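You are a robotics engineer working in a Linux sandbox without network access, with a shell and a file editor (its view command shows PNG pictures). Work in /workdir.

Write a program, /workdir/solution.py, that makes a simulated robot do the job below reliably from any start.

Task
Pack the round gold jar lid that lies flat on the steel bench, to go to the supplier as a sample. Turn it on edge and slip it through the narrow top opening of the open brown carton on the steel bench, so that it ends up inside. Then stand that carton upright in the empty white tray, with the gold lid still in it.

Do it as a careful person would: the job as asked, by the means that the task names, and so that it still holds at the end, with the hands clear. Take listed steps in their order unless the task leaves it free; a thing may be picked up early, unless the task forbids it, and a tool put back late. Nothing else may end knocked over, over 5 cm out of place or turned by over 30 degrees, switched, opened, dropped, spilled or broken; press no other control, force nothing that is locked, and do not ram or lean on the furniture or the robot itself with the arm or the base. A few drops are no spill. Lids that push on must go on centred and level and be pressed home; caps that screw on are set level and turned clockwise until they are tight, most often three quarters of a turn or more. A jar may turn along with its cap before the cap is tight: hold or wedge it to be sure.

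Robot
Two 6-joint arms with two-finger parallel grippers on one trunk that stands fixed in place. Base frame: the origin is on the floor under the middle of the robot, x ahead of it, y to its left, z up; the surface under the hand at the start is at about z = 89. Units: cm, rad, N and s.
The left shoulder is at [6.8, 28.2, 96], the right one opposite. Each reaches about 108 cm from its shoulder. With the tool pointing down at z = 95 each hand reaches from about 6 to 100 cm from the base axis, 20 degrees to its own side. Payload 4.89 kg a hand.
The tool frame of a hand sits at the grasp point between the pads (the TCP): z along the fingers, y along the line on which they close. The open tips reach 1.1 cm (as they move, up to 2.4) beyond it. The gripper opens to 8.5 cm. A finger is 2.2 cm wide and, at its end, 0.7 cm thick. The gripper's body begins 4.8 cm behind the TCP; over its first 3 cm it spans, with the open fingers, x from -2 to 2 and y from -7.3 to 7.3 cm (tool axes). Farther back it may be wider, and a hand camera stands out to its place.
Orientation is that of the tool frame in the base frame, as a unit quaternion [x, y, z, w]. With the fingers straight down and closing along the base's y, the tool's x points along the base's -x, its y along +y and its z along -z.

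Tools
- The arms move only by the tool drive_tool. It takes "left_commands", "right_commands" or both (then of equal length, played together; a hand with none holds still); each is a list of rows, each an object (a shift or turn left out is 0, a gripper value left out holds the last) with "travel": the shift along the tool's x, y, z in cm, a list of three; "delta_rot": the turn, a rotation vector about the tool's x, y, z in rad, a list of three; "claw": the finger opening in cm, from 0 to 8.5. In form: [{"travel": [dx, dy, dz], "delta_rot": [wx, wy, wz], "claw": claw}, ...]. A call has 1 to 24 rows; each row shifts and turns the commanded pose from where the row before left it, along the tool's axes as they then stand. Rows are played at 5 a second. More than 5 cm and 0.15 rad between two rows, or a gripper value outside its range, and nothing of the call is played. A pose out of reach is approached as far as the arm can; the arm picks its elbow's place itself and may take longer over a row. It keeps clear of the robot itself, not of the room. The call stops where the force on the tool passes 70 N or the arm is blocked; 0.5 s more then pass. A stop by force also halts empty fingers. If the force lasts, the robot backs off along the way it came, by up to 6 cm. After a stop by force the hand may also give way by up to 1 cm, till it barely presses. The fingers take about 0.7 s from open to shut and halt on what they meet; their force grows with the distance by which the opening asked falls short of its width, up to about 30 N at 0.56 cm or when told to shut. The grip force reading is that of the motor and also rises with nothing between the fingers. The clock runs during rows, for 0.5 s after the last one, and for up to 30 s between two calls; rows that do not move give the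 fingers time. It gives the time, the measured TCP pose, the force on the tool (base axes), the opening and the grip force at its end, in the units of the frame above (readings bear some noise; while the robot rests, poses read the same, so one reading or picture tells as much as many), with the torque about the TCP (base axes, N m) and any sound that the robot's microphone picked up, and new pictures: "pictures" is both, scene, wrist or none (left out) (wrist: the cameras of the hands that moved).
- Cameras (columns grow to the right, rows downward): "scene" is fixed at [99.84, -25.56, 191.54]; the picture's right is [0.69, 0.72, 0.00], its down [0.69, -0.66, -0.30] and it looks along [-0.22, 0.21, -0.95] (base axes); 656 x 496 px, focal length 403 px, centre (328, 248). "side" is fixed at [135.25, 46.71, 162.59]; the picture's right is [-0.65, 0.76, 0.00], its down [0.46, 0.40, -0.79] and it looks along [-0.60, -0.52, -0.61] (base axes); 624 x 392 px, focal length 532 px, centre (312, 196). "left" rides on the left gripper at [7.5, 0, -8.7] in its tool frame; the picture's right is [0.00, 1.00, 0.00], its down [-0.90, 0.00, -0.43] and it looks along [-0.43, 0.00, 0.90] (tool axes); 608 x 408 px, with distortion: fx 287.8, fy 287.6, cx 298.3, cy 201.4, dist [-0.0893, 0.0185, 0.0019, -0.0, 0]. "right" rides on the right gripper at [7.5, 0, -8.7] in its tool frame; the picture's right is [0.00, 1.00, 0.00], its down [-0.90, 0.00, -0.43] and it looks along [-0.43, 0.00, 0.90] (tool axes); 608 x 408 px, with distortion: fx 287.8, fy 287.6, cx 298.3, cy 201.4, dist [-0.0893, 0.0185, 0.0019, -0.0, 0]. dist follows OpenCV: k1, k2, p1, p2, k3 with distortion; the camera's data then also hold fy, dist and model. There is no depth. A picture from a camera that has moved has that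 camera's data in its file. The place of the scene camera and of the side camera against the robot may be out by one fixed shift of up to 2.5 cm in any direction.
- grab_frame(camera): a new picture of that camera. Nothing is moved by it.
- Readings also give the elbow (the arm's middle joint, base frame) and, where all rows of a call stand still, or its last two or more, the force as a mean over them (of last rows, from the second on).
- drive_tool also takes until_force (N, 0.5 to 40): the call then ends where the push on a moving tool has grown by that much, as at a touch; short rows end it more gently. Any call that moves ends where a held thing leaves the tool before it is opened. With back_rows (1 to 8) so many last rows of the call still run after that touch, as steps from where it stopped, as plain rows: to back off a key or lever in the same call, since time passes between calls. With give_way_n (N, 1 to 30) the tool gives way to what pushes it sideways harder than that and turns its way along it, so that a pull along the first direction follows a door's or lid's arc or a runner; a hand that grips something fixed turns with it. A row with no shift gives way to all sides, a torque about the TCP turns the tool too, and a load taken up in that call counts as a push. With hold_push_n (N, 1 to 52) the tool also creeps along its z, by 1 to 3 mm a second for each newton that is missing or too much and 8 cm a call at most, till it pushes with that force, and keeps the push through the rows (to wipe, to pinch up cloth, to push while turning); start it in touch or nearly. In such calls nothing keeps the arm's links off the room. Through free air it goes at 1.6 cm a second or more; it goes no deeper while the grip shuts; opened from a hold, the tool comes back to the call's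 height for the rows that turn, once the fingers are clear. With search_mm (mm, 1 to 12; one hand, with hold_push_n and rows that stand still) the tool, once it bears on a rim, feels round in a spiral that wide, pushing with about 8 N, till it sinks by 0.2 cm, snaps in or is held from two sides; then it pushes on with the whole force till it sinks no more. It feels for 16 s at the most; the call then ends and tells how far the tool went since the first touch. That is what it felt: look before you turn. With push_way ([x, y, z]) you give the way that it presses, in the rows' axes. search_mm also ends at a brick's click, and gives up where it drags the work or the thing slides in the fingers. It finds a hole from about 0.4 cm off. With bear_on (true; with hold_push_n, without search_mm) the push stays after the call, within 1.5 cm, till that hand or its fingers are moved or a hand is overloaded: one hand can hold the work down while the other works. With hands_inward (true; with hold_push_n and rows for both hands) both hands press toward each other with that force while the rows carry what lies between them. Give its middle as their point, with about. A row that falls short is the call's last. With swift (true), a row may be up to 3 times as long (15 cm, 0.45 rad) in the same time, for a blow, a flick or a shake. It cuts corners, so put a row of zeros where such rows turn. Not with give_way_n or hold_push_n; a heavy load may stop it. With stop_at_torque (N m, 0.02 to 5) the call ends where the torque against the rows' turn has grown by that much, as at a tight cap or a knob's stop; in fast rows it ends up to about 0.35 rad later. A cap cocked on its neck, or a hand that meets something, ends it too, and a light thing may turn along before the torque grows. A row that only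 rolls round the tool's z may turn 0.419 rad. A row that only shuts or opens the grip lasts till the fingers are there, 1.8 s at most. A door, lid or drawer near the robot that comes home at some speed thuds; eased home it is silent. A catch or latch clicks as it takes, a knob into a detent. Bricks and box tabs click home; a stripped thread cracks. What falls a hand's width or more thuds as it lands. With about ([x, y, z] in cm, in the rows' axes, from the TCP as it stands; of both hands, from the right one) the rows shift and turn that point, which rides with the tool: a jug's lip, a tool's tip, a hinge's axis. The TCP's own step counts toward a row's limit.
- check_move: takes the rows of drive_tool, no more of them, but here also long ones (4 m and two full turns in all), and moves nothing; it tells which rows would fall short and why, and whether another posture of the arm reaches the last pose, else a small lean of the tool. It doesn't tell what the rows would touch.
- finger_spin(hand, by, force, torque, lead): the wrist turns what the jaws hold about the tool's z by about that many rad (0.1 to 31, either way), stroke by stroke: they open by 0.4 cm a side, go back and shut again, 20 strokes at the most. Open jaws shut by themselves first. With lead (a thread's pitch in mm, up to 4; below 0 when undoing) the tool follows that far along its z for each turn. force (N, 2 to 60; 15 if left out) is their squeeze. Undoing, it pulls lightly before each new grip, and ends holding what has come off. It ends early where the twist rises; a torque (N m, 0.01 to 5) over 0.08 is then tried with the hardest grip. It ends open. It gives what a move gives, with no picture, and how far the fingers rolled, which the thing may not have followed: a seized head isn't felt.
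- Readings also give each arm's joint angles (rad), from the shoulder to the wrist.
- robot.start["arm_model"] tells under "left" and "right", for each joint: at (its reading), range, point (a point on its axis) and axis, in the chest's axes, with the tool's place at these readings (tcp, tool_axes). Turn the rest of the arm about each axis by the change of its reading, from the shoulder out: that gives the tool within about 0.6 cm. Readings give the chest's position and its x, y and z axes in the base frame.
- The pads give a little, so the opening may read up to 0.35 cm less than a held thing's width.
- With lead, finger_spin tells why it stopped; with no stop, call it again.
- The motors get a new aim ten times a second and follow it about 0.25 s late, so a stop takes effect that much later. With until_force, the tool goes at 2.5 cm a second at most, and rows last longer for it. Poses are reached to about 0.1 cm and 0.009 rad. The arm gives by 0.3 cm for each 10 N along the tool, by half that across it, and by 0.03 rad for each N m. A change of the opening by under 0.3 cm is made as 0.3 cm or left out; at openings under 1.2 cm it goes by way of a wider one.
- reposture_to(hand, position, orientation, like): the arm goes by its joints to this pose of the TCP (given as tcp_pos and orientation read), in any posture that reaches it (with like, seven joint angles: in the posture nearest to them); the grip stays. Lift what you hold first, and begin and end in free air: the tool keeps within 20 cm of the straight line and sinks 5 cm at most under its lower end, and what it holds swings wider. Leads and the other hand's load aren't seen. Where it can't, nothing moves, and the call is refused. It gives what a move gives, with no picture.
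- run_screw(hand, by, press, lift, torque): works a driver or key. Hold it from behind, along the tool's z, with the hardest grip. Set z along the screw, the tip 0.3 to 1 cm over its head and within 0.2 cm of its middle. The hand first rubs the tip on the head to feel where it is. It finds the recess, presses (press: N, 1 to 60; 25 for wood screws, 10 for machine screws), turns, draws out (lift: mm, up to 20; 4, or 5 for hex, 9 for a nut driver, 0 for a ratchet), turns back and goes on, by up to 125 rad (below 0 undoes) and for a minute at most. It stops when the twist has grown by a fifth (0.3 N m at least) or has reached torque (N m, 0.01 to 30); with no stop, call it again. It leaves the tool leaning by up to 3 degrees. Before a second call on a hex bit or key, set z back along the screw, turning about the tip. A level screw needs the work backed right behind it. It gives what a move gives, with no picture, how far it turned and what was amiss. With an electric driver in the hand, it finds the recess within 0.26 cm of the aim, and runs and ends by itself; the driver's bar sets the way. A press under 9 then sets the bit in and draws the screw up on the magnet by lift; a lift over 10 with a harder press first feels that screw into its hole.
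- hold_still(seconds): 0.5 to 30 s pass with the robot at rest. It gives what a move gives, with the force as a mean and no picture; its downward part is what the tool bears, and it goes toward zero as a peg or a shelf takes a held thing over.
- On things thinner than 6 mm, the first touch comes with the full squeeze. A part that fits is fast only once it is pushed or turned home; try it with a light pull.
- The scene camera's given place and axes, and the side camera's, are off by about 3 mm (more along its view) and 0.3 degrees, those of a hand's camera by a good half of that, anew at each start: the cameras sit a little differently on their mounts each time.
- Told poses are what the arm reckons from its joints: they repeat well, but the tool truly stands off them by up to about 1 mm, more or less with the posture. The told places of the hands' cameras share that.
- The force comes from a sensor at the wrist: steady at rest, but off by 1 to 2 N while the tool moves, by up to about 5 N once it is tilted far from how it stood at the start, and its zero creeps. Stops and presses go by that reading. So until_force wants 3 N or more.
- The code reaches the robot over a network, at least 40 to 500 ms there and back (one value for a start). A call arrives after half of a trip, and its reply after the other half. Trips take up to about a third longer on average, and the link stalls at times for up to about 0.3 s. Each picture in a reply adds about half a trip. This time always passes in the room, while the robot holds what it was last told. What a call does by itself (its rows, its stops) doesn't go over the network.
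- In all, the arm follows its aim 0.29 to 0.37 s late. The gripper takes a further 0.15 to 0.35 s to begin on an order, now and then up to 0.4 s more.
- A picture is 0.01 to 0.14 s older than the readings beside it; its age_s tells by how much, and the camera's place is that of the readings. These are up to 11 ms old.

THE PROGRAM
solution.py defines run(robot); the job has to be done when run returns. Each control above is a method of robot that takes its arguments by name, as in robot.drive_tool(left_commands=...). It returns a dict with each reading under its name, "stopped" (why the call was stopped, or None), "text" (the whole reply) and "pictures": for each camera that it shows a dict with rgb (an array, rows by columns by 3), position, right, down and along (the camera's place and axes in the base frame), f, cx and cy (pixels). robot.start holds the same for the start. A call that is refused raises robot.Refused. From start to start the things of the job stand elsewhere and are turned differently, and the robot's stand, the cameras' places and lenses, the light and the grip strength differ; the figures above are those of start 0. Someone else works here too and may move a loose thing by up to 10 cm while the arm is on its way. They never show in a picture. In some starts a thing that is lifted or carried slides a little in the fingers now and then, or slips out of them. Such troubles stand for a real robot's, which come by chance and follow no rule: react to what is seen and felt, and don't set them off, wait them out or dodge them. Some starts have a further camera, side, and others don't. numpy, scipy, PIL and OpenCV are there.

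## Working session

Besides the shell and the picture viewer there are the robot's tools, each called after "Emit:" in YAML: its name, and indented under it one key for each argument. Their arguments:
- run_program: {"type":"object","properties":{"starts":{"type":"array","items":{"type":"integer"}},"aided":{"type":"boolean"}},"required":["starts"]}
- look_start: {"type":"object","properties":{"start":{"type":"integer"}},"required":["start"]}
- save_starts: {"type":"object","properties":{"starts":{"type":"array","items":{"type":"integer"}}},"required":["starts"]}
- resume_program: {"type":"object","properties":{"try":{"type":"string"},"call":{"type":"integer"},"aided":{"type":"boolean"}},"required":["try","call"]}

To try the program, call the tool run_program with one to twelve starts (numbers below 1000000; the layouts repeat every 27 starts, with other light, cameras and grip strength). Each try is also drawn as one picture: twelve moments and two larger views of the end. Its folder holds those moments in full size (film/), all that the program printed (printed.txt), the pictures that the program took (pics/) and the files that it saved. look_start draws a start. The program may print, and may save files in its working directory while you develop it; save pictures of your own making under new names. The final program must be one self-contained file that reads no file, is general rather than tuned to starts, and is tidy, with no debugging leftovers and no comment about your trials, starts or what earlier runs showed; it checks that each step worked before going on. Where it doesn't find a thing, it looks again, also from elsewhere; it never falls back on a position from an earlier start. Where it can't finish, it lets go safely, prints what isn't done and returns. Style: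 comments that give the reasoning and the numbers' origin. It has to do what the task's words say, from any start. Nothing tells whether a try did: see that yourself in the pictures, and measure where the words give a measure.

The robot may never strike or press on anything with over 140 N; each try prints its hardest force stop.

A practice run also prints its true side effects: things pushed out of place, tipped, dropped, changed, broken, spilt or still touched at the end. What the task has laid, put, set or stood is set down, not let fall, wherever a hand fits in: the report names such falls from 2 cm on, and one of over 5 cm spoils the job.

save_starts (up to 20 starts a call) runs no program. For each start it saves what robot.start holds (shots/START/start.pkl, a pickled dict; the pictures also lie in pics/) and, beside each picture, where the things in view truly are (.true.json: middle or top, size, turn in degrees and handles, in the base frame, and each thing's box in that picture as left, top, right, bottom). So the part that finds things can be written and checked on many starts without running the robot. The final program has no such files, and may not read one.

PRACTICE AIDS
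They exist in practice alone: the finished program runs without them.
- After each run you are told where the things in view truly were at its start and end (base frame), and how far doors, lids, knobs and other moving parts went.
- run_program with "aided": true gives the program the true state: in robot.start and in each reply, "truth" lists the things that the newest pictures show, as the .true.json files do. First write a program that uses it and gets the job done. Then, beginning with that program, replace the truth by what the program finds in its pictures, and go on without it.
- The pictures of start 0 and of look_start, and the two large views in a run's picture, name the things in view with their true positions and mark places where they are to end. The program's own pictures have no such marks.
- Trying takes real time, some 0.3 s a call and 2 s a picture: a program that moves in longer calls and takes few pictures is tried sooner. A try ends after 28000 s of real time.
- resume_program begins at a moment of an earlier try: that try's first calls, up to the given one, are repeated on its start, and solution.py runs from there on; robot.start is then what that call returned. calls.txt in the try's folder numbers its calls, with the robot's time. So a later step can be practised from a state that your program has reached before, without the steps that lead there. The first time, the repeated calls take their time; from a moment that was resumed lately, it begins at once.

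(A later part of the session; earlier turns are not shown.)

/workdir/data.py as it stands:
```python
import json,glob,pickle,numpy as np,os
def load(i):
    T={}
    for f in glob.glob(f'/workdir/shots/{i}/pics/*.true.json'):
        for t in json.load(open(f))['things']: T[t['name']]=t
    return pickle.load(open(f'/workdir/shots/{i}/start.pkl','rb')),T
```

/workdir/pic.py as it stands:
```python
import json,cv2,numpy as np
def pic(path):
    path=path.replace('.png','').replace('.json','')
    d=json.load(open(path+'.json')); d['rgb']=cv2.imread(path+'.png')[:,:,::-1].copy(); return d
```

```bash
cd /workdir && cat src/c_move.py
```

```text
# ---------------------------------------------------------------- moving
#
# A hand's pose is (x, y, z, yaw, pitch): the jaws always close along a level line. Yaw is the
# heading of the camera's side. At pitch 0 the fingers point down; with a positive pitch they
# point towards the camera's side, so that the camera comes to ride on top.

# Room to spare, in cm: less than TIGHT rules a move out, more than ROOMY brings nothing.
TIGHT, ROOMY = 0.8, 3.5


def tool_axes(poses):
    """The tool's x, y and z as columns."""
    side, sin, cos = heading(poses[..., 3]), np.sin(poses[..., 4:]), np.cos(poses[..., 4:])
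    return np.stack([side * cos + UP * sin, np.cross(side, UP), side * sin - UP * cos], -1)


def pose_for(place, point, yaw, pitch):
    """The pose that brings this point of the tool's frame to that place."""
    pose = np.array([*place, yaw, pitch])
    pose[:3] -= tool_axes(pose) @ point
    return pose


def raised(poses, by):
    return poses + (0, 0, by, 0, 0)


def drawn_back(poses, by):
    """Poses moved back along the fingers."""
    return poses - by * np.concatenate([tool_axes(poses)[..., 2], 0 * poses[..., 3:]], -1)


def sampled(waypoints, step=2.0, turn=0.1):
    """Poses on the straight lines through the waypoints, no more than step and turn apart."""
    poses = [waypoints[0]]
    for a, b in zip(waypoints, waypoints[1:]):
        count = int(np.ceil(max(length((b - a)[:3]) / step, length((b - a)[3:]) / turn)))
        poses += list(np.linspace(a, b, count + 1)[1:])
    return np.array(poses)


def hand_balls(opening, load):
    """Balls (x, y, z, radius) in the tool's frame that cover the hand and what it holds."""
    half = opening / 2
    pad = grid((-0.65, 0.65), [half + 0.35], (1.3, 0.1, -1.1), [0.7])
    jaw = np.vstack([pad, (0, half + 1.8, -3.2, 1.9), (0, 5.2, -6.8, 2.1)])     # pad and linkage
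    body = [(0, 0, -7, 2.4), (-4.2, 0, -10.1, 2.4), (8.4, 0, -10.2, 2.6),       # palm, plug, camera
            (0, 0, -13, 4), (0, 0, -18, 4)]
    return np.vstack([jaw, jaw * (1, -1, 1, 1), body, *(load.balls if load else [])])


class Hand:
    """One arm: where its links lie for a pose of the tool, and the calls that move it."""

    ARM_RADII = np.array([7.5, 6, 5.5, 5.5, 5.5, 5.5, 6, 5.5, 5.5, 5])      # elbow to wrist

    def __init__(self, robot, name):
        self.robot, self.name, self.reply = robot, name, robot.start
        self.load, self.stuck_at = None, []     # what it holds; the poses at which it could not go on
        model, chest = robot.start["arm_model"][name], np.array(robot.start["chest position"])
        self.base, shoulder, _, elbow, wrist_1, wrist_2, _ = chest + model["point"]
        across, fingers = np.array(model["axis"][1]), np.array(model["tool_axes"][2])
        self.hand_length = (chest + model["tcp"] - wrist_2) @ fingers
        wrist = chest + model["tcp"] - self.hand_length * fingers
        self.upper, self.fore, self.link = (length(np.cross(v, across)) for v in (
            elbow - shoulder, wrist_1 - elbow, wrist - wrist_1))
        self.offset = (wrist - self.base) @ across
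        self.roll_limit = model["range"][6][1]
        # It waits high up on its own side, from where its camera overlooks the bench.
        self.park = np.array([54, 1.07 * self.base[1], BENCH + 39,
                              np.pi - 0.55 * np.sign(self.base[1]), -0.3])

    @property
    def opening(self):
        return self.reply[self.name + "_opening"]

    @property
    def axes(self):
        return Rotation.from_quat(self.reply[self.name + "_orientation"]).as_matrix()

    @property
    def pose(self):
        side, fingers = np.cross(UP, self.axes[:, 1]), self.axes[:, 2]
        return np.array([*self.reply[self.name + "_tcp_pos"], np.arctan2(side[1], side[0]),
                         np.arctan2(fingers @ side, -fingers[2])])

    def balls(self):
        """Balls round the hand and its load, where they now are in the room."""
        balls = hand_balls(self.opening, self.load)
        return np.column_stack([self.pose[:3] + balls[:, :3] @ self.axes.T, balls[:, 3]])

    def links(self, poses):
        """The middles of the arm's balls, how far it is from full stretch, and the wrist's roll.

        Shoulder, elbow and first wrist joint turn in one upright plane, the wrist lies beside
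        that plane by a fixed offset, and the elbow is up.
        """
        x, _, z = np.moveaxis(tool_axes(poses), -1, 0)
        wrist = poses[:, :3] - self.hand_length * z - self.base
        share = np.clip(self.offset / length(wrist[:, :2]), -1, 1)
        across = heading(np.arctan2(wrist[:, 1], wrist[:, 0]) + np.arccos(share))
        link = unit(np.cross(z, across))
        wrist_2 = wrist - self.link * link
        wrist_1 = wrist_2 - self.offset * across
        span = length(wrist_1)[:, None]
        along = np.clip((self.upper ** 2 + span ** 2 - self.fore ** 2) / (2 * span), 0, self.upper)
        elbow = (along * wrist_1 + np.sqrt(self.upper ** 2 - along ** 2) * np.cross(wrist_1, across)) / span
        middles = [elbow + (wrist_1 - elbow) * s for s in np.linspace(0, 1, 7)]
        middles += [(wrist_1 + wrist_2) / 2, wrist_2, wrist]
        roll = np.arctan2((z * np.cross(x, link)).sum(1), -(x * link).sum(1))
        return self.base + np.stack(middles, 1), self.upper + self.fore - span[:, 0], roll

    def ease(self, poses, things, opening=8.5, load=None):
        """For each pose the least room, in cm: to the things, the bench, the own arm or a limit."""
        arm, stretch, roll = self.links(poses)
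        ease = np.min([(arm[..., 2] - self.ARM_RADII).min(1) - BENCH, 2 * (stretch - 0.2),
                       20 * (self.roll_limit - 0.04 - np.abs(roll))], 0)
        open_ = ease > 0
        arm, poses = arm[open_], poses[open_]
        balls = hand_balls(opening, load or self.load)
        hand = poses[:, None, :3] + balls[:, :3] @ tool_axes(poses).transpose(0, 2, 1)
        gaps = [things.query(middles, distance_upper_bound=radii.max() + ROOMY)[0] - radii
                for middles, radii in ((arm, self.ARM_RADII), (hand, balls[:, 3]))]
        # The robot's own guard lets the balls come 1 nearer to the forearm, but stops the jaws' 1.2 sooner.
        radii = balls[:, 3] + np.where(np.abs(balls[:, 1]) > 5, 1.2, -1)
        gaps.append((length(hand[:, :, None] - arm[:, None, :7]) - self.ARM_RADII[:7]).min(2) - radii)
        ease[open_] = np.minimum(ease[open_], np.hstack(gaps).min(1))
        return np.minimum(ease, ROOMY)

    def effort(self, start, goal):
        """A cost of the move. Its length only decides between about equally roomy plans.

        A goal near a pose at which the arm got stuck costs more than any room makes up for;
        there a turn counts by the way of the wrist, which lies 20 behind the fingers.
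        """
        roll = self.links(np.array([start, goal]))[2]
        stuck = sum(length((goal - p)[:3]) + 20 * length(wrapped((goal - p)[3:])) < 18 for p in self.stuck_at)
        return 0.01 * length((goal - start)[:3]) + 0.2 * abs(roll[1] - roll[0]) + 2 * ROOMY * stuck

    def parked_surface(self):
        """Points on the parked arm, for the other arm to keep clear of."""
        balls = hand_balls(8.5, None)
        middles = np.vstack([self.links(self.park[None])[0][0],
                             self.park[:3] + balls[:, :3] @ tool_axes(self.park).T])
        radii = np.append(self.ARM_RADII, balls[:, 3]) + 2
        return (middles[:, None] + radii[:, None, None] * unit(grid(*[(-1, -0.3, 0.3, 1)] * 3))).reshape(-1, 3)

    def ways(self, start, goal):
        """Waypoints from start to goal, the plainest way first.

        A load is kept low as far as may be, since a lid that falls far can roll off the bench;
        only where the flap is in its way does it climb over that. Detours go higher still,
        nearer to the shoulder, or turn with the fingers down.
        """
        ends = np.array([start, goal])
        order = ends[:, 2].argsort()
        low, high = ends[order]
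        for higher, short_by in grid((0, TAB_TIP[1]), (8, 10, 12, 15, 18, 22)) if self.load else ():
            share = short_by / max(length((high - low)[:2]), short_by)
            foot = np.array([*(high + share * (low - high))[:2], low[2], *high[3:]])
            climb = np.array([foot, raised(foot, high[2] - low[2] + higher), raised(high, higher)])
            yield np.array([start, *(climb[::-1] if order[0] else climb), goal])
        yield ends
        for nearer, higher, keep_pitch in itertools.product((0, 12), (0, 6, 14, 24), (1, 0)):
            above = ends.copy()
            above[:, 2] = high[2] + higher
            inner = above * (1, 1, 1, 1, keep_pitch)
            inner[:, :2] -= nearer * unit(inner[:, :2] - self.base[:2])
            yield np.array([start, *inner, goal] if nearer else [start, above[0], *inner, above[1], goal])

    def route(self, goal, things, opening):
        """The first way, round either side, that has as much room as its ends; else the roomiest, or None.

        With a load, 2 will do for the sake of a low way: the carton's place is then known to 0.5.
        """
        start = self.pose
        wanted = min(self.ease(np.array([start, goal]), things, opening).min() - 0.2, 2 if self.load else ROOMY)
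        short = wrapped(goal[3] - start[3])
        goals = [np.array([*goal[:3], start[3] + turn, goal[4]])
                 for turn in (short, short - 2 * np.pi * np.sign(short))]
        best = (min(TIGHT, wanted), None)
        for way in itertools.chain.from_iterable(zip(*(self.ways(start, goal) for goal in goals))):
            ease = self.ease(sampled(way), things, opening).min()
            if ease >= wanted:
                return way
            if ease > best[0]:
                best = (ease, way)
        return best[1]

    def drive(self, rows, **options):
        self.reply = self.robot.drive_tool(**{self.name + "_commands": rows}, **options)
        return self.reply["stopped"]

    def follow(self, waypoints, step=4.5, turn=0.13, opening=None, touch=None):
        """Go through the waypoints. With `touch` (N), tell whether a touch ended the move."""
        start = self.pose
        start[3] = waypoints[0][3] + wrapped(start[3] - waypoints[0][3])
        poses = sampled([start, *waypoints], step, turn)[1:]
        for first in range(0, len(poses), 24):
            rows, place, axes = [], self.pose[:3], self.axes
            for pose in poses[first:first + 24]:
                rows.append({"travel": ((pose[:3] - place) @ axes).tolist(),
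                             "delta_rot": Rotation.from_matrix(axes.T @ tool_axes(pose)).as_rotvec().tolist()})
                place, axes = pose[:3], tool_axes(pose)
            if opening is not None:
                rows[0]["claw"] = opening
            stopped = self.drive(rows, **({"until_force": touch} if touch else {}))
            if stopped and touch and "force" in stopped:
                return True
            if stopped and self.load:
                self.check_hold()
            # Poses are reached to 0.1 cm and 0.009 rad; long moves add a few times that.
            if stopped or length(self.pose[:3] - place) > 1.2 or np.abs(self.axes - axes).max() > 0.05:
                self.stuck_at.append(self.pose)
                raise Setback(f"the {self.name} hand did not arrive: {stopped or 'out of reach'}")
        return False

    def grip(self, opening):
        self.drive([{"claw": opening}] * 3)

    def holds(self):
        """The opening may read 0.35 under the load's width; jaws that shut on air show under 1 N."""
        return (self.load is not None and abs(self.opening - self.load.width) < 0.35
                and self.reply[self.name + "_grasp_force"] > 3)

    def check_hold(self):
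        if not self.holds():
            raise Setback(f"the {self.load.name} is not between the fingers")

    def take(self, load, opening):
        self.grip(opening)
        self.load = load
        self.check_hold()

    def set_down(self, pose, opening):
        """Lower the load until it touches, which is expected at this pose, and let go."""
        self.check_hold()
        if not self.follow([raised(pose, -1)], 0.3, touch=4):
            raise Setback(f"the {self.load.name} meets nothing to stand on")
        self.let_go(opening)

    def let_go(self, opening):
        self.load = None
        self.grip(opening)
```

```bash
cd /workdir && sed -n 1,330p src/d_job.py
```

```text
# ---------------------------------------------------------------- the job

CAMERA = np.array([7.5, 0, -8.7])       # in the tool's frame
# The flat lid is taken with the fingers 30 degrees below level: any lower, and the hand's plug
# would touch the bench. The pads' lower corners are then 0.15 over the bench, just past the
# lid's middle, which lies at AT_TIPS in the tool's frame.
LOW_PITCH = np.radians(60)
AT_TIPS = np.array([-0.68, 0, 1.66])
PAD_END, PAD_HALF = 2.13, 1.1           # a pad's end beyond the TCP when shut on the lid; half its width
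LID_OPENING = 7.0
SAG = 1.5                               # how far the lid may slide down in the fingers and still swing
CARRY = TRAY_RIM + 2.6                  # a carried load's bottom over the bench: low, with room to slide
HOVER = TAB_TIP[1] + 0.2                # the lid comes over the mouth level with the flap's top
GRIP_DEPTH = 2.4                        # the TCP under the carton's rim


def lid_load(rest=None, middle=AT_TIPS, upright=None):
    """`rest` is the pose at which the load can be let go if the work has to be broken off."""
    return SimpleNamespace(name="lid", width=2 * LID_RADIUS, balls=[(*middle, LID_RADIUS)], rest=rest,
                           middle=middle, upright=upright)


def upright_lid_load(grip, middle, upright):
    """The lid taken on edge. It is put back with a tilt: from 0.45 on it lies down again."""
    pitch = 0 if abs(upright) > 0.55 else upright + (0.55 if upright <= 0 else -0.55)
    return lid_load(np.append(grip[:4], pitch), middle, upright)


def carton_load(grip):
    """Two balls on the carton's middle line cover what reaches out beyond the fingers."""
    balls = [(*(-depth * UP @ tool_axes(grip)), 4.5) for depth in (0, 3)]
    return SimpleNamespace(name="carton", width=2 * CARTON_HALF[0] + 0.05, balls=balls, rest=grip)


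def low_pose(lid, yaw):
    """The pose that grips the flat lying lid."""
    return pose_for(lid + UP * LID_HEIGHT / 2, AT_TIPS, yaw, LOW_PITCH)


def swing_poses(lid, foot, yaw, turn):
    """From the low pose to the lid standing on edge at `foot`. The hand turns while it is upright."""
    over, upright = (LID_RADIUS + SAG) * UP, LOW_PITCH - np.pi / 2
    return np.array([pose_for(place, AT_TIPS, *angles) for place, *angles in (
        (lid + over, yaw, LOW_PITCH), (foot + over, yaw, LOW_PITCH), (foot + over, yaw, 0.26),
        (foot + over, yaw + turn, 0.26), (foot + over, yaw + turn, upright),
        (foot + LID_RADIUS * UP, yaw + turn, upright))])


def tip_pose(place, height, yaw, pitch):
    """The pose with the lowest point of the pads at this height over the place."""
    return pose_for(place + height * UP, (-PAD_HALF * np.sign(pitch), 0, PAD_END), yaw, pitch)


def drop_pose(carton, side, pitch, load):
    """The pose with the lid in the mouth, and the camera on the flap's side (1) or the other (-1).

    The fingertips stay 0.2 over the rim: inside they would have no room to open. Where the lid
    has slid aside, the hand makes up for it, and from 0.6 on it rises along the flap's slope.
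    """
    yaw = carton.pose[3] + side * np.pi / 2
    pose = tip_pose(carton.mouth, 0.2, yaw, pitch)
    aside = (pose[:3] + tool_axes(pose) @ load.middle - carton.mouth) @ carton.back if load else 0
    return pose + (*(max(-aside - 0.6, 0) * UP - aside * carton.back), 0, 0)


def grip_pose(carton, side, lean):
    """The pose with the pads on the carton's narrow walls, and the camera on that side.

    The hand may lean away from the flap, which adds reach where the flap is on the far side.
    """
    return np.array([*(carton.mouth - GRIP_DEPTH * UP), carton.pose[3] + side * np.pi / 2, side * lean])


class Job:
    """A plan names a hand and the pose where it starts, and is rated by its ease and its cost."""

    def __init__(self, robot):
        self.robot = robot
        self.hands = [Hand(robot, "left"), Hand(robot, "right")]
        self.cameras = [name for name in ("scene", "right", "left", "side") if name in robot.start["pictures"]]
        self.carton = self.tray = self.tray_in_scene = self.cutter = None
        self.lid = self.lid_yaw = None      # its foot, and its yaw if it stands on edge
        self.ground = np.zeros((0, 3))      # places where things were seen, so that there is bench
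        self.packed = False
        self.setbacks, self.dice = 0, np.random.default_rng(0)

    # Getting about

    def things(self, hand, carton, tray=True):
        """What this hand has to keep clear of, as a tree of points."""
        clouds = [other.parked_surface() for other in self.hands if other is not hand]
        clouds += [thing.skin() for thing in (self.cutter, carton) if thing]
        if tray and self.tray:
            clouds.append(self.tray.rim())
        return cKDTree(np.vstack(clouds))

    def ranked(self, plans):
        """The plans that have room, best first. Each setback gives the lesser ones more of a chance."""
        chance = 0.3 * min(self.setbacks, 4)
        return sorted((plan for plan in plans if plan.ease >= TIGHT),
                      key=lambda plan: plan.cost - plan.ease + chance * self.dice.random())

    def park(self, hand):
        if length(hand.pose[:3] - hand.park[:3]) > 2:
            way = hand.route(hand.park, self.things(hand, self.carton), hand.opening)
            if way is None:
                raise Setback(f"the {hand.name} hand has no free way back")
            hand.follow(way)

    def first_open(self, plans, opening):
        """The first plan that has a free way to its start, which is noted in it; or None."""
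        for plan in plans[:12]:
            hand = plan.hand
            plan.way = hand.route(plan.start, self.things(hand, self.carton), opening or hand.opening)
            if plan.way is not None:
                return plan
        return None

    def begin(self, plans, opening, purpose):
        """Go to the start of the first open plan, with the other hand parked."""
        plan = self.first_open(plans, opening)
        if plan is None:
            raise Setback("no hand has room to " + purpose)
        for other in self.hands:
            if other is not plan.hand:
                self.park(other)
        plan.hand.follow(plan.way, *((2.5, 0.12) if plan.hand.load else ()), opening=opening)
        return plan

    def close_in(self, plans, see, nearer, opening, purpose):
        """Approach a thing with a look at the plan's start and another at the `nearer` pose.

        `see` tells how far the thing is from where it was expected. If that is more than the
        cameras account for, it has been moved, and the plans are made anew.
        """
        for _ in range(5):
            plan = self.begin(plans(), opening, purpose)
            off = see(plan.hand)
            if off == np.inf:
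                break
            if off < 1:
                plan.hand.follow([nearer(plan)], 2.5)
                if see(plan.hand) < 0.8:
                    return plan
                plan.hand.follow([plan.start], 2.5)
        raise Setback(f"things are not where they should be to {purpose}")

    def clear_hands(self):
        """After a setback: put back what a hand still holds, and get the hands off the bench."""
        standing = self.carton and not any(hand.holds() and hand.load.name == "carton" for hand in self.hands)
        if standing:
            self.trace_carton()
        for hand in self.hands:
            if hand.holds():
                # The lid first leaves the carton's mouth and flap; the carton only has to clear the tray.
                over_flap = BENCH + CARTON_HEIGHT + 9 - hand.pose[2]
                hand.follow([raised(hand.pose, np.clip(over_flap, 0.1, 7) if standing else 2)], 1.5)
                way = hand.route(raised(hand.load.rest, CARRY), self.things(hand, standing and self.carton),
                                 hand.opening)
                if way is None:
                    raise Setback(f"the {hand.load.name} has no free way back")
                hand.follow(way, 2.5, 0.12)
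                hand.set_down(hand.load.rest, 8.5)
            if hand.pose[2] < BENCH + CARTON_HEIGHT + 5:
                hand.let_go(8.5)
                hand.follow([raised(hand.pose, 7)], 2)
            hand.load = None

    # Looking

    def view(self, camera):
        return View(self.robot.grab_frame(camera=camera)["pictures"][camera])

    def look_down(self, eye, purpose):
        """Bring a hand's camera to this place, looking about straight down."""
        plans = []
        for hand in self.hands:
            poses = np.array([pose_for(eye, CAMERA, yaw, pitch)
                              for yaw, pitch in grid(np.radians(range(0, 360, 15)), (0.15, 0.44))])
            plans += [SimpleNamespace(hand=hand, start=pose, ease=ease, cost=hand.effort(hand.pose, pose))
                      for pose, ease in zip(poses, hand.ease(poses, self.things(hand, self.carton)))]
        return self.begin(self.ranked(plans), 8.5, purpose).hand

    def search(self, find):
        """Carry a camera over the bench until `find` makes something out. From 40 up it covers 55."""
        for eye in grid((58, 72), (30, 0, -30), [BENCH + 40]):
            try:
                found = find(self.view(self.look_down(eye, "search the bench").name))
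            except Setback:
                continue
            if found is not None:
                return found
        return None

    def survey(self):
        """With both hands out of the way, find roughly where everything is."""
        for hand in self.hands:
            self.park(hand)
        views = [self.view(camera) for camera in self.cameras]
        self.cutter = self.cutter or find_cutter(views) or self.search(lambda view: find_cutter([view]))
        self.tray_in_scene = find_tray(views[0])
        tray = self.tray_in_scene or first(map(find_tray, views[1:])) or self.search(find_tray)
        if tray is None:
            raise Setback("the tray is not to be seen")
        # A hand's camera knows its own place better than a fixed one does.
        self.tray = first(find_tray(view, tray, 4) for view in views[1:3]) or tray
        carton = (first(find_carton(view, self.tray) for view in views)
                  or self.search(lambda view: find_carton(view, self.tray)))
        if carton is None:
            raise Setback("no upright carton is to be seen")
        self.carton, (lid, yaw) = carton, find_any_lid(views, self.tray)
        # What is known from near by is kept if these pictures agree with it within a lid's width.
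        if lid is None or self.lid is None or length(lid - self.lid) > 2 * LID_RADIUS:
            self.lid, self.lid_yaw = lid, yaw
        self.ground = np.vstack([self.ground, self.tray.rim(), carton.mouth,
                                 *([self.cutter.pose[:3]] if self.cutter else [])])

    def spot_lid(self, view):
        self.lid, self.lid_yaw = find_any_lid([view], self.tray)
        return self.lid

    def lid_on_top(self):
        return self.lid[2] > BENCH + CARTON_HEIGHT / 2

    def see_lid(self, hand):
        """Take the lid's place from this hand's camera, and tell by how much it had been off."""
        view = self.view(hand.name)
        if self.lid_on_top():
            self.see_carton(hand, view)
            lid, yaw = self.carton.gold_at_mouth(view)[1], None
        else:
            lid, yaw = find_any_lid([view], self.tray, self.lid)
        if lid is None:
            return np.inf
        off = length((lid - self.lid)[:2]) if (yaw is None) == (self.lid_yaw is None) else np.inf
        if yaw is not None and self.lid_yaw is not None:
            off = max(off, 8 * abs(np.sin(yaw - self.lid_yaw)))     # the jaws square it up by 0.3 at most
        self.lid, self.lid_yaw = lid, yaw
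        return off

    def see_carton(self, hand, view=None):
        """Take the carton's pose from this hand's camera, and tell by how much it had been off."""
        view = view or self.view(hand.name)
        view.disregard(hand.balls())
        carton = find_carton(view, self.tray, self.carton)
        if carton is None:
            return MOVED if self.trace_carton() else np.inf
        off, self.carton = length(carton.skin() - self.carton.skin()).max(), carton
        return off

    def see_lid_and_carton(self, hand):
        """The same with the lid in the hand, which may have slid or turned there."""
        hand.check_hold()
        view, load = self.view(hand.name), hand.load
        middle, upright = find_held_lid(view, hand.pose) or (load.middle, load.upright)
        turned = abs(upright - load.upright) > 0.15      # less is the picture's own doubt
        hand.load = upright_lid_load(load.rest, middle, upright if turned else load.upright)
        if abs(hand.load.upright) > 0.6:                 # the fingers would lie on the flap
            raise Setback("the lid has turned between the fingers")
        return max(self.see_carton(hand, view), length(middle - load.middle), MOVED * turned)

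    def trace_carton(self):
        """Whether the first camera that shows the carton well shows it at a new place, which is then taken."""
        for view in map(self.view, self.cameras):
            carton = find_carton(view, self.tray, self.carton)
            # With half of it behind an arm, a wrong pose may fit with up to 0.4.
            if carton and carton.scorer(view)(carton.pose[None])[0] > 0.42:
                moved = length(carton.mouth - self.carton.mouth) > view.doubt + 1
                self.carton = carton if moved else self.carton
                return moved
        return False

    def lid_shows_in_carton(self):
        """Look straight down into the carton. If the lid lies on top of it instead, that is noted."""
        for _ in range(3):
            hand = self.look_down(self.carton.mouth + 19 * UP, "look into the carton")
            view = self.view(hand.name)
            if self.see_carton(hand, view) < 3.5:
                gold, on_top = self.carton.gold_at_mouth(view)
                if on_top is not None:
                    self.lid, self.lid_yaw = on_top, None
                return on_top is None and gold > 1
        raise Setback("the carton is not where it was seen")

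    def in_tray(self):
        """An upright carton's middle is at least 1.9 inside the rim or as far outside."""
        return self.tray.depth_inside(self.carton.mouth) > 0

    def check_tray(self):
        """Hold the tray against the scene camera's own earlier picture, so that its offset drops out."""
        view, before = self.view("scene"), self.tray_in_scene
        tray = before and find_tray(view, before, least_fit=0.35)     # the arm may hide half of it
        if tray and np.abs(before.depth_inside(tray.rim())).max() > 1.5:
            raise Setback("the tray has been moved")

    # The lid

    def drop_plans(self, hand, carton, pitches=(0, 0.44, -0.44)):
        """Ways to put the lid in. A lean adds reach; from the flap's side the camera sees most."""
        plans, things = [], self.things(hand, None)
        for side, pitch in itertools.product((1, -1), pitches):
            pose = drop_pose(carton, side, pitch, hand.load)
            plans.append(SimpleNamespace(hand=hand, start=raised(pose, HOVER), side=side, pitch=pitch,
                                         ease=hand.ease(sampled([raised(pose, 8), pose]), things, 5).min(),
                                         cost=abs(pitch) + 0.2 * (side < 0) + hand.effort(hand.pose, pose)))
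        return self.ranked(plans)

    def lid_plans(self, lid, carton):
        """Ways to take the lid and stand it on edge, where it lies or a little towards the hand."""
        plans, front = [], min(lid[0], self.ground[:, 0].min())
        for hand in self.hands:
            things = self.things(hand, carton)
            for drop, yaw in itertools.product(self.drop_plans(hand, carton)[:1], np.radians(range(0, 360, 8))):
                grip = low_pose(lid, yaw)
                start = raised(grip, 8) - (*(3 * heading(yaw)), 0, 0)
                at_grip = hand.ease(sampled([start, raised(grip, 2), grip]), things, LID_OPENING).min()
                if at_grip < TIGHT:
                    continue
                for back, turn in itertools.product((0, 5, 10), (0, 0.7, -0.7, 1.4, -1.4)):
                    foot = lid - back * heading(yaw)
                    if foot[0] < front:
                        continue
                    foot[2] = floor_at(foot, self.tray)
                    again = tip_pose(foot, 0.4, yaw + turn, drop.pitch)
                    way = sampled([*swing_poses(lid, foot, yaw, turn), again, raised(again, 14)], 3, 0.2)
                    ease = min(at_grip, hand.ease(way, things, 5.6, lid_load()).min())
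                    cost = (0.5 * hand.effort(hand.pose, start) + hand.effort(again, drop.start) + drop.cost
                            - drop.ease + 0.06 * back + 0.4 * abs(turn))
                    plans.append(SimpleNamespace(hand=hand, start=start, yaw=yaw, foot=foot, turn=turn,
                                                 pitch=drop.pitch, ease=ease, cost=cost))
```

```bash
cd /workdir && sed -n '331,$p' src/d_job.py
```

```text
                    if ease >= at_grip:
                        break
        return self.ranked(plans)

    def take_flat_lid(self):
        plan = self.close_in(lambda: self.lid_plans(self.lid, self.carton), self.see_lid,
                             lambda plan: raised(low_pose(self.lid, plan.yaw), 2), LID_OPENING, "take the lid")
        self.check_tray()
        if self.trace_carton():
            raise Setback("the carton has been moved")
        hand, grip = plan.hand, low_pose(self.lid, plan.yaw)
        # The open tips touch the bench 0.32 under the pose at which the shut ones just clear it.
        if not hand.follow([raised(grip, 0.4)], 0.5, touch=5):
            hand.follow([raised(grip, -1)], 0.2, touch=5)
        if abs(hand.pose[2] + 0.32 - grip[2]) > 0.55:
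            raise Setback("the fingers did not meet the bench beside the lid")
        grip[2] = hand.pose[2] + 0.32
        hand.follow([grip])
        hand.take(lid_load(grip), 3.8)
        return plan

    def turn_lid_on_edge(self, plan):
        """Stand the lid up and take it anew, deep between the pads: their tips alone would lose it."""
        hand, yaw = plan.hand, plan.yaw + plan.turn
        *swing, standing = swing_poses(self.lid, plan.foot, plan.yaw, plan.turn)
        self.lid = None
        hand.follow(swing, 1.5)
        hand.set_down(standing, 5.7)
        hand.follow([tip_pose(plan.foot, 0.4, yaw, plan.pitch)], 0.6, 0.1)
        foot = find_lid_on_edge(self.view(hand.name), plan.foot, yaw)
        if foot is None:
            raise Setback("the lid does not stand on edge")
        hand.follow([tip_pose(foot, 0.4, yaw, plan.pitch)])
        self.lift_on_edge(hand, foot, yaw, plan.pitch)

    def lift_on_edge(self, hand, foot, yaw, pitch):
        grip, self.lid = tip_pose(foot, 0.4, yaw, pitch), None
        middle = (foot + LID_RADIUS * UP - grip[:3]) @ tool_axes(grip)
        self.trace_carton()     # the way there is low, so it must not lead through a carton that has been moved
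        hand.take(upright_lid_load(grip, middle, pitch), 3.8)
        hand.follow([raised(grip, CARRY)], 2)

    def standing_plans(self, carton):
        """Ways to take a lid that has fallen and stands on edge."""
        plans = []
        for hand in self.hands:
            things = self.things(hand, carton)
            for drop, yaw in itertools.product(self.drop_plans(hand, carton), self.lid_yaw + np.array([0, np.pi])):
                grip = tip_pose(self.lid, 0.4, yaw, drop.pitch)
                start = raised(grip, 10)
                ease = min(drop.ease, hand.ease(sampled([start, grip]), things, LID_OPENING).min())
                plans.append(SimpleNamespace(hand=hand, start=start, yaw=yaw, pitch=drop.pitch, ease=ease,
                                             cost=drop.cost + hand.effort(grip, drop.start)))
        return self.ranked(plans)

    def put_lid_in(self, hand):
        """Let go only when the lid has entered without a touch and the carton is still round it."""
        def drop(plan):
            return drop_pose(self.carton, plan.side, plan.pitch, hand.load)

        for _ in range(3):
            plan = self.close_in(lambda: self.drop_plans(hand, self.carton, [hand.load.upright]),
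                                 self.see_lid_and_carton, lambda plan: raised(drop(plan), 3), None,
                                 "put the lid in")
            pose = drop(plan)
            if not hand.follow([pose], 0.5, touch=4) and self.see_lid_and_carton(hand) < 1:
                hand.check_hold()
                hand.let_go(5.3)
            hand.follow([raised(pose, 8)], 2)
            if hand.load is None:
                return
        raise Setback("the lid does not go into the mouth")

    def pack_flat_lid(self):
        plan = self.take_flat_lid()
        self.turn_lid_on_edge(plan)
        self.put_lid_in(plan.hand)

    def pack_standing_lid(self):
        plan = self.close_in(lambda: self.standing_plans(self.carton), self.see_lid,
                             lambda plan: tip_pose(self.lid, 6, plan.yaw, plan.pitch), LID_OPENING, "take the lid")
        if plan.hand.follow([tip_pose(self.lid, 0.4, plan.yaw, plan.pitch)], 0.5, touch=5):
            raise Setback("the fingers met something beside the lid")
        self.lift_on_edge(plan.hand, self.lid, plan.yaw, plan.pitch)
        self.put_lid_in(plan.hand)

    # The carton

    def carry_plans(self, carton, spots, costs, turns):
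        """Ways to take this carton and stand it at one of the spots, turned by one of the turns."""
        plans = []
        which, turn = grid(range(len(spots)), np.append(turns, np.subtract(turns, 2 * np.pi))).T
        which = which.astype(int)
        for hand, side, lean in itertools.product(self.hands, (-1, 1), (0, 0.26, 0.52)):
            things, grip = self.things(hand, None, False), grip_pose(carton, side, lean)
            start = drawn_back(grip, 7.5)
            at_grip = hand.ease(np.array([start, grip, raised(grip, CARRY)]), things).min()
            if at_grip < TIGHT:
                continue
            goals = np.tile(grip, (len(turn), 1))
            goals[:, :3] = spots[which] + (CARTON_HEIGHT - GRIP_DEPTH) * UP
            goals[:, 3] += turn
            ease = np.min([hand.ease(p, things) for p in (goals, raised(goals, CARRY), drawn_back(goals, 8))], 0)
            ease = np.minimum(ease, at_grip)
            cost = costs[which] + 0.2 * np.abs(turn) + lean + 0.2 * (side > 0) + hand.effort(hand.pose, grip)
            for i in np.argsort(cost - ease)[:8]:
                way = hand.ease(raised(sampled([grip, goals[i]]), CARRY), things, 7.3, carton_load(grip))
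                plans.append(SimpleNamespace(hand=hand, start=start, side=side, lean=lean, goal=goals[i],
                                             ease=min(ease[i], way.min()), cost=cost[i]))
        return self.ranked(plans)

    def tray_plans(self, carton):
        # The carton's corners lie 4.2 from its middle; 6.7 leaves 2.5 for the doubt about the tray.
        a, b = np.subtract(TRAY_HALF, 6.7)
        spots = grid(np.linspace(-a, a, 7), np.linspace(-b, b, 5), [0]) @ self.tray.axes.T + self.tray.middle
        spots[:, 2] = BENCH + TRAY_FLOOR
        costs = 0.35 * (TRAY_HALF[1] - self.tray.depth_inside(spots)) + 0.02 * length(spots - carton.mouth)
        return self.carry_plans(carton, spots, costs, np.radians(range(0, 360, 20)))

    def move_carton(self, plans):
        """`plans` gives the ways to carry the carton from where it was last seen."""
        plan = self.close_in(lambda: plans(self.carton), self.see_carton,
                             lambda plan: drawn_back(grip_pose(self.carton, plan.side, plan.lean), 4.7),
                             8.5, "carry the carton")
        hand, goal, grip = plan.hand, plan.goal, grip_pose(self.carton, plan.side, plan.lean)
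        if hand.follow([drawn_back(grip, 4.5), grip], 0.5, touch=4):
            raise Setback("the fingers met the carton's rim")
        # 0.4 short of its width the jaws hold the light carton well below their full force.
        hand.take(carton_load(grip), 6.9)
        hand.follow([raised(grip, CARRY)], 1.5)
        hand.follow([raised(grip, CARRY), raised(goal, CARRY)], 2.2, 0.1)
        self.check_tray()
        hand.set_down(goal, 8.5)
        self.carton = Carton([*(goal[:3] + GRIP_DEPTH * UP), goal[3] - plan.side * np.pi / 2, 0])
        hand.follow([drawn_back(hand.pose, 8)], 2)

    # Making room

    def free_spots(self, near):
        """Spots of bare bench between the places where things were seen, the nearest first."""
        spots = grid(range(-30, 31, 6), range(-30, 31, 6), [0]) + (*near[:2], BENCH)
        spots = spots[(Delaunay(self.ground[:, :2]).find_simplex(spots[:, :2]) >= 0)
                      & (self.tray.depth_inside(spots) < -7.5)]
        return spots[np.argsort(length(spots - near))]

    def lift_plans(self, spot):
        """Ways to take the lid from above and lay it down at the spot.

        On top of the carton the jaws are clear of the flap if they close along the mouth.
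        """
        plans, on_top = [], self.lid_on_top()
        yaws = self.carton.pose[3] + np.radians((90, -90) if on_top else range(0, 360, 15))
        for hand in self.hands:
            things = self.things(hand, None if on_top else self.carton), self.things(hand, self.carton)
            for yaw, pitch in grid(yaws, (0, 0.35, -0.35)):
                grip, goal = (tip_pose(place, 0.3, yaw, pitch) for place in (self.lid, spot))
                ease = min(hand.ease(sampled([pose, raised(pose, 9)], 3), near, 6).min()
                           for pose, near in zip((grip, goal), things))
                plans.append(SimpleNamespace(hand=hand, start=raised(grip, 9), goal=goal, yaw=yaw, pitch=pitch,
                                             ease=ease, cost=abs(pitch) + hand.effort(hand.pose, grip)))
        return self.ranked(plans)

    def shift_lid(self, spot):
        plan = self.close_in(lambda: self.lift_plans(spot), self.see_lid,
                             lambda plan: tip_pose(self.lid, 3, plan.yaw, plan.pitch), 6, "shift the lid")
        hand, grip = plan.hand, tip_pose(self.lid, 0.3, plan.yaw, plan.pitch)
        if hand.follow([grip], 0.5, touch=5):
            raise Setback("the fingers met something beside the lid")
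        hand.take(lid_load(grip, (self.lid + UP * LID_HEIGHT / 2 - grip[:3]) @ tool_axes(grip)), 3.8)
        hand.follow([raised(grip, CARRY)], 1.5)
        self.begin([SimpleNamespace(hand=hand, start=raised(plan.goal, CARRY))], None, "carry the lid")
        hand.set_down(plan.goal, 6)
        self.lid = spot
        hand.follow([raised(plan.goal, 9)], 2)

    def shift_plans(self, there, carton):
        """Ways to stand this carton as the other one stands."""
        return self.carry_plans(carton, there.mouth[None] - CARTON_HEIGHT * UP, np.zeros(1),
                                [(there.pose[3] - carton.pose[3]) % (2 * np.pi)])

    def lid_shifts(self):
        """For each free spot: the plans to get the lid there, those that go on from there, and the deed."""
        for spot in self.free_spots(self.lid):
            yield self.lift_plans(spot), partial(self.lid_plans, spot, self.carton), partial(self.shift_lid, spot)

    def carton_shifts(self, ways_on):
        """The same for the carton, at each eighth of a turn."""
        for spot, turn in itertools.product(self.free_spots(self.carton.mouth), (0, 1, -1, 2, -2, 3, -3, 4)):
            if self.lid is None or length(spot - self.lid) > 10:
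                there = Carton([*(spot + CARTON_HEIGHT * UP), self.carton.pose[3] + turn * np.pi / 4, 0])
                plans = partial(self.shift_plans, there)
                yield plans(self.carton), partial(ways_on, there), partial(self.move_carton, plans)

    def step(self, plans, opening, deed, shifts):
        """Do the deed if its plan has 1.5 to spare. Else first make room, if a shift gains 0.5.

        The first shift will do that has 2 to spare in itself and in the step after it; else the roomiest.
        """
        plan = self.first_open(plans, opening)
        best_ease, best = (plan.ease + 0.5, deed) if plan else (0, None)
        for plans, ways_on, shift in shifts:
            if best_ease > 2:
                break
            if plans and plans[0].ease > best_ease:
                ease = min(plans[0].ease, max((plan.ease for plan in ways_on()), default=0))
                if ease > best_ease and self.first_open(plans[:3], 8.5):
                    best_ease, best = ease, shift
        if best is None:
            raise Setback("no hand has room for the next step")
        best()

    # The whole

    def check_packed(self):
        """Whether the lid is in the carton. If it is not, it is known afterwards where it lies."""
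        self.packed = self.lid_shows_in_carton()
        if not self.packed:
            if self.lid is None:
                self.survey()
            if self.lid is None:
                self.search(self.spot_lid)
            if self.lid is None:
                raise Setback("the lid is not to be seen")
            self.ground = np.vstack([self.ground, self.lid])
        return self.packed

    def work(self):
        """Do step after step, each chosen by a look into the carton, until none is left."""
        for _ in range(7):
            if self.check_packed():
                if self.in_tray():
                    return
                self.step(self.tray_plans(self.carton), 8.5, partial(self.move_carton, self.tray_plans),
                          self.carton_shifts(self.tray_plans))
            elif self.lid_on_top():
                self.step([], None, None, self.lid_shifts())
            elif self.lid_yaw is not None:
                self.step(self.standing_plans(self.carton), LID_OPENING, self.pack_standing_lid,
                          self.carton_shifts(self.standing_plans))
            else:
                carton_shifts = self.carton_shifts(partial(self.lid_plans, self.lid))
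                self.step(self.lid_plans(self.lid, self.carton), LID_OPENING, self.pack_flat_lid,
                          itertools.chain(self.lid_shifts(), carton_shifts))
        raise Setback("the steps do not lead to the end")


def run(robot):
    job = Job(robot)
    while job.setbacks < 14:
        try:
            job.clear_hands()
            job.survey()
            job.work()
            job.survey()
            if not job.in_tray():
                raise Setback("the carton is not in the tray")
            print("Done: the lid is in the carton, which stands in the tray.")
            return
        except (Setback, robot.Refused) as trouble:
            job.setbacks += 1
            print("Setback:", trouble)
    try:
        job.clear_hands()
        for hand in job.hands:
            job.park(hand)
    except (Setback, robot.Refused) as trouble:
        print("The hands could not be cleared:", trouble)
    print("Not done:", "" if job.packed else "the lid is not in the carton, and",
          "the carton does not stand in the tray.")
```

```bash
cd /workdir && cat lg.sh; ls runs | tail -20; cat runs/025_start9/printed.txt | head -40; ./lg.sh 025_start9 20 62
```

```text
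#!/bin/bash
# lg.sh run_start from to : compact log
f=/workdir/runs/$1/log.txt
awk -v a=${2:-0} -v b=${3:-999} '{ if ($0 ~ /^#/) {n=substr($1,2)+0} if (n>=a && n<=b) print }' $f | sed 's/white drying tray.*//; s/soap box/box/; s/ q3 .* q6 [-0-9.]*//; s/the force on the tool changed.*/TOUCH/; s/; the commanded pose.*//; s/ [0-9.]*s$//' | cut -c1-170
022_start9
023_start22
024_start328
024_start329
024_start330
024_start331
024_start332
024_start333
024_start338
024_start345
024_start350
024_start351
024_start354
024_start357
025_start1
025_start12
025_start17
025_start20
025_start5
025_start9
Setback: things are not where they should be to take the lid
Setback: things are not where they should be to take the lid
Setback: the lid does not stand on edge
Setback: the lid is not between the fingers
Setback: the lid is not between the fingers
Setback: the lid is not between the fingers
Setback: the lid is not between the fingers
Done: the lid is in the carton, which stands in the tray.
#20 pic left
#21 pic side
    find_tray [100.9, -32.5, 91.1] y-180 
    find_tray [99.6, -31.2, 91.1] y-179 
    find_carton [71.12, -6.46, 99.0] y135 f0.51 gold 0.0 
    find_lid [72.7, 24.45, 89.0] 
>> look into the carton 60 ('right', 'ease 3.5')
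#22 t43.0 right n12 p[72.6, -0.58, 108.09] o8.53 g0.0 F[0.2, 0.8, 0.1]   
#23 pic right
    find_carton [71.25, -5.53, 99.0] y135 f0.62 gold 0.0 
>> take the lid 8 ('left', 'yaw 5.2', 'pitch 0.0', 'ease 3.5')
#24 t47.3 right n12 p[54.1, -45.05, 127.83] o8.53 g0.1 F[-0.6, -0.2, -1.0]   
#25 t52.4 left n21 p[72.48, 25.49, 101.48] o7.05 g0.1 F[0.4, -0.8, 0.2]   
#26 pic left
    find_lid [72.65, 25.09, 89.0] 
!! SETBACK things are not where they should be to take the lid
#27 pic scene
    find_carton [71.1, -6.48, 99.0] y135 f0.51 gold 0.0 
#28 t56.6 left n3 p[72.48, 25.49, 101.58] o8.53 g0.1 F[0.4, -0.3, -0.1]   
#29 t58.3 left n4 p[72.46, 25.49, 108.55] o8.53 g0.2 F[0.1, 0.9, -0.3]   
#30 t63.4 left n21 p[54.13, 44.86, 128.07] o8.53 g0.0 F[0.8, -0.6, -1.1]   
#31 pic scene
#32 pic right
#33 pic left
#34 pic side
    find_tray [101.0, -32.5, 91.1] y180 
    find_tray [99.6, -32.5, 91.1] y176 
    find_carton [71.06, -6.5, 99.0] y134 f0.52 gold 0.0 
    find_lid [72.65, 24.45, 89.0] 
>> look into the carton 61 ('right', 'ease 3.5')
#35 t71.1 right n12 p[72.62, -0.67, 108.18] o8.53 g0.1 F[0.3, 0.4, -0.5]   
#36 pic right
    find_carton [71.25, -5.53, 99.0] y135 f0.61 gold 0.0 
>> take the lid 12 ('left', 'yaw 4.7', 'foot [72.7, 25.1, 89.0]', 'turn 0.0', 'pitch 0.0', 'ease 3.5')
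#37 t76.0 right n12 p[54.03, -45.0, 128.01] o8.53 g0.1 F[-0.6, 0.0, -1.0]   
#38 t80.9 left n20 p[72.35, 29.17, 99.14] o7.05 g0.1 F[1.9, -1.0, -0.5]   
#39 pic left
    find_lid [72.75, 25.04, 89.0] 
#40 t82.9 left n3 p[72.65, 26.12, 93.14] o7.05 g0.1 F[2.2, -0.8, 0.3]   
#41 pic left
    find_lid [72.7, 24.99, 89.0] 
#42 pic scene
    find_tray [101.1, -32.4, 91.1] y-180 
#43 pic scene
    find_carton [71.1, -6.48, 99.0] y135 f0.51 gold 0.0 
#44 t86.9 left n4 p[72.63, 26.16, 91.57] o7.05 g0.1 F[1.6, -1.0, -0.6]   
#45 t89.1 left n8 p[72.67, 26.18, 90.75] o7.05 g0.1 F[2.4, -0.5, 0.4]  stopped in row 7 (left hand): TOUCH
#46 t90.2 left n1 p[72.68, 26.02, 91.05] o7.05 g0.1 F[1.6, -1.8, -0.5]   
#47 t92.8 left n3 p[72.68, 26.02, 91.06] o4.68 g23.2 F[1.8, -1.6, -0.8]   
#48 t97.2 left n18 p[72.71, 23.65, 94.05] o4.68 g22.8 F[2.8, -0.4, 0.5]   
#49 t99.7 left n9 p[72.65, 23.68, 92.31] o4.68 g22.4 F[1.7, 0.3, 2.5]  stopped in row 8 (left hand): TOUCH
#50 t101.6 left n3 p[72.65, 23.68, 92.31] o5.67 g0.1 F[2.1, 0.2, 1.4]   
#51 t103.7 left n6 p[72.63, 25.09, 91.5] o5.67 g0.1 F[0.0, 0.5, 0.5]   
#52 pic left
    find_lid_on_edge None
!! SETBACK the lid does not stand on edge
#53 pic scene
    find_carton [71.2, -6.53, 99.0] y133 f0.52 gold 0.0 
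#54 t107.0 left n3 p[72.65, 25.09, 91.51] o8.53 g0.0 F[0.1, 0.5, 0.2]   
#55 t108.7 left n4 p[72.63, 25.13, 98.5] o8.53 g0.1 F[0.4, 0.9, 0.4]   
#56 t113.0 left n17 p[54.02, 44.95, 127.98] o8.53 g0.1 F[1.4, -0.6, -0.4]   
#57 pic scene
#58 pic right
#59 pic left
#60 pic side
    find_tray [100.9, -32.5, 91.1] y-180 
    find_tray [99.5, -32.3, 91.1] y177 
    find_carton [71.07, -6.48, 99.0] y135 f0.51 gold 0.1 
    find_lid [71.9, 21.3, 89.0] 
>> look into the carton 61 ('right', 'ease 3.5')
#61 t120.9 right n13 p[67.91, -1.12, 108.17] o8.53 g0.0 F[0.3, 1.0, -1.3]   
#62 pic right
    find_carton [71.15, -5.32, 99.0] y135 f0.63 gold 0.0 
>> take the lid 24 ('left', 'yaw 4.7', 'foot [71.9, 21.3, 89.0]', 'turn 0.0', 'pitch 0.0', 'ease 3.5')
```

```bash
cd /workdir && cat t_tr.py; cat t_mv.py; cat src/y_shake.py
```

```text
# false alarms of trace_carton: every fixed-camera picture taken with an arm out, carton at its first place
from ov import *
from data import load
import multiprocessing as mp
def one(a):
    f,pose,tag=a; v=View(pic(f)); last=Carton(pose); c=find_carton(v,None,last)
    if c is None: return tag,0,0
    return tag,float(c.scorer(v)(c.pose[None])[0]),float(length(c.mouth-last.mouth))
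if __name__=='__main__':
    J=[]
    for run in sorted(glob.glob('runs/0[12][0-9]_*')):
        if not os.path.exists(run+'/log.txt') or int(run[5:8]) not in (18,19,20,22,24) or run[5:] in ('020_start203','020_start323','022_start10','022_start22'): continue
        t=load(int(run.split('start')[1])%27)[1]['soap box']; pose=[*t['centre'][:2],99,np.radians(t['yaw']),0]
        L=open(run+'/log.txt').read().split('\n'); P=pics(run)
        for i,l in enumerate(L[:-3]):
            if 'carry the carton' in l: break
            m=re.match(r'#(\d+) pic scene',l)
            if m and 'find_carton' in L[i+1]: J.append((P[int(m[1])][0],pose,f'{run[5:]}#{m[1]}'))
    R=mp.Pool(4).map(one,J); print(len(R),'pictures; well seen',sum(r[1]>.42 for r in R),'largest offset among these',round(max(r[2] for r in R if r[1]>.42),1))
    print([(r[0],round(r[1],2),round(r[2],1)) for r in R if r[2]>3])
import sys,glob,re,os,numpy as np
# in which phase did the carton / lid turn up elsewhere (hand or scene camera), not moved by the robot?
for run in sorted(glob.glob('runs/*')):
    if not os.path.exists(run+'/log.txt'): continue
    L=open(run+'/log.txt').read().split('\n'); last=None; phase=''; out=[]; n=''; carried=False
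    for l in L:
        if l.startswith('>>'): phase=' '.join(l.split()[1:4])
        if l.startswith('#'): n=l.split()[0]
        m=re.match(r'#(\d+) t(\S+) (\w+) n\d+ p(\[.*?\]) o(\S+) g(\S+)',l)
        if m and abs(float(m[5])-7.25)<.3 and float(m[6])>3: last=None
        m=re.search(r'find_carton (\[.*?\])',l)
        if m:
            p=np.array(eval(m[1]))
            if last is not None and np.linalg.norm(p[:2]-last[:2])>3.4: out.append(f'{n} [{phase}] {np.linalg.norm(p[:2]-last[:2]):.1f}')
            last=p
    if out: print(run[5:],out[:4])

# ================= development only: wrong beliefs, as if things had been moved
_rng = np.random.default_rng(); _done = set()
def _shift(r=9.5): return r * heading(_rng.uniform(0, 2 * np.pi))
def _once(name, change):
    f = getattr(Job, name)
    def g(s, *a, **k):
        if name not in _done:
            _done.add(name); _log('@@ shake before', name); change(s)
        return f(s, *a, **k)
    setattr(Job, name, g)
def _lid(s): s.lid = s.lid + _shift()
def _carton(s): s.carton = Carton(s.carton.pose + (*_shift(), _rng.uniform(-.5, .5), 0))
def _tray(s):
    d = (*_shift(), _rng.uniform(-.2, .2), 0); s.tray = Tray(s.tray.pose + d); s.tray_in_scene = Tray(s.tray_in_scene.pose + d)
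def _lid_ok(s):
    l = s.lid
    for _ in range(10):
        s.lid = l + _shift()
        if s.lid_plans(s.lid, s.carton): return
    s.lid = l
_once('take_flat_lid', _lid_ok); _once('put_lid_in' if _rng.random() < .6 else 'lift_on_edge', _carton); _once('lid_shows_in_carton', _carton)
_once('move_carton', _carton if _rng.random() < .5 else _tray)
```

```bash
cd /workdir && sed -i 's/    print(\[(r\[0\],round(r\[1\],2),round(r\[2\],1)) for r in R if r\[2\]>3\])/    print([(r[0],round(r[1],2),round(r[2],1)) for r in R if r[2]>3]); print(np.histogram([r[1] for r in R if r[2]<=3],bins=np.arange(0.2,0.72,0.04)))/' t_tr.py && time python3 t_tr.py
```

```text
155 pictures; well seen 132 largest offset among these 4.2
[('022_start15#35', 0.35, 4.7), ('022_start19#33', 0.46, 4.2), ('022_start323#47', 0.35, 4.7), ('022_start323#48', 0.34, 4.7), ('022_start323#64', 0.31, 4.7), ('022_start323#65', 0.31, 4.7), ('022_start323#81', 0.29, 4.7), ('022_start323#82', 0.35, 4.7), ('022_start323#98', 0.3, 4.7), ('022_start323#99', 0.31, 4.7)]
(array([ 0,  0,  3,  2,  2,  4,  6, 15, 18, 61,  5, 10]), array([0.2 , 0.24, 0.28, 0.32, 0.36, 0.4 , 0.44, 0.48, 0.52, 0.56, 0.6 ,
       0.64, 0.68]))
real	0m44.966s
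user	1m21.050s
sys	0m5.483s
```

```bash
cd /workdir && cat ov.py | head -60; ./lg.sh 022_start19 26 36
```

```text
import sys,glob,re,os
from final import *
from pic import pic
def pics(run):
    """(png path, log line) for each picture in order"""
    files=sorted(f for f in glob.glob(f'{run}/pics/*.png') if not os.path.basename(f).startswith('000'))
    lines=[l for l in open(f'{run}/log.txt') if re.match(r'#\d+ pic',l)]
    return {int(re.match(r'#(\d+)',l)[1]):(f,l) for f,l in zip(files,lines)}
def true(line,name):
    m=re.search(name+r': (\[.*?\]) y(\S+) t(\S+)',line)
    return m and (np.array(eval(m[1])),float(m[2]),m[3])
def image(p):
    rgb=p['rgb']
    if 'dist' in p: rgb=cv2.undistort(rgb,np.array([[p['f'],0,p['cx']],[0,p['fy'],p['cy']],[0,0,1]]),np.array(p['dist'],float))
    return rgb[:,:,::-1].copy()
def crop(im,v,centre,half,size=500,marks=()):
    c=v.pixel(centre); h=half*v.focal/length(centre-v.position); S=size/2/h
    M=np.array([[S,0,size/2-S*c[0]],[0,S,size/2-S*c[1]]]); o=cv2.warpAffine(im,M,(size,size),flags=cv2.INTER_CUBIC)
    for P,col in marks:
        for q in v.pixel(P): cv2.circle(o,tuple(np.rint(M@[*q,1]).astype(int)),1,col,-1)
    return o
def sheet(ims,cols,out='v/a.png'):
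    while len(ims)%cols: ims.append(ims[0]*0)
    cv2.imwrite(out,np.vstack([np.hstack(ims[i:i+cols]) for i in range(0,len(ims),cols)]))
#26 t50.5 left n3 p[70.1, 18.05, 91.56] o4.68 g33.6 F[0.4, -0.8, 0.3]   
#27 t52.1 left n3 p[69.96, 18.04, 96.3] o4.68 g33.9 F[-0.5, -0.1, -0.5]   
>> test drop 2 ('left', 'side 1.0', 'pitch 0.0', 'ease 3.5')
#28 t57.3 left n21 p[50.7, -15.44, 105.08] o4.68 g41.6 F[0.1, 0.5, 0.2]   
#29 pic left
    find_held_lid [-0.26, 0.05, 0.25] up -2
    find_carton [50.58, -15.38, 99.0] y132 f0.54 gold 24.0 
#30 t60.9 left n7 p[51.08, -14.77, 105.01] o4.68 g42.0 F[-0.1, -1.5, 3.1]   
DROP along 0.2 across -0.7 h 3.6 tilt 48 mouth [50.6, -15.4, 99.0]
#31 t62.9 left n3 p[51.07, -14.77, 104.98] o6.04 g0.0 F[-0.3, -1.8, 3.1] thud  
#32 t64.5 left n3 p[50.95, -14.79, 110.06] o6.04 g0.1 F[-1.1, -1.5, 3.0]   
!! SETBACK test drop
#33 pic scene
    find_carton [48.0, -18.57, 99.0] y-43 f0.41 gold 0.0 
#34 t69.3 left n14 p[54.14, 45.02, 127.83] o6.04 g0.0 F[0.1, 0.1, 0.1]   
#35 pic scene
#36 pic right
```

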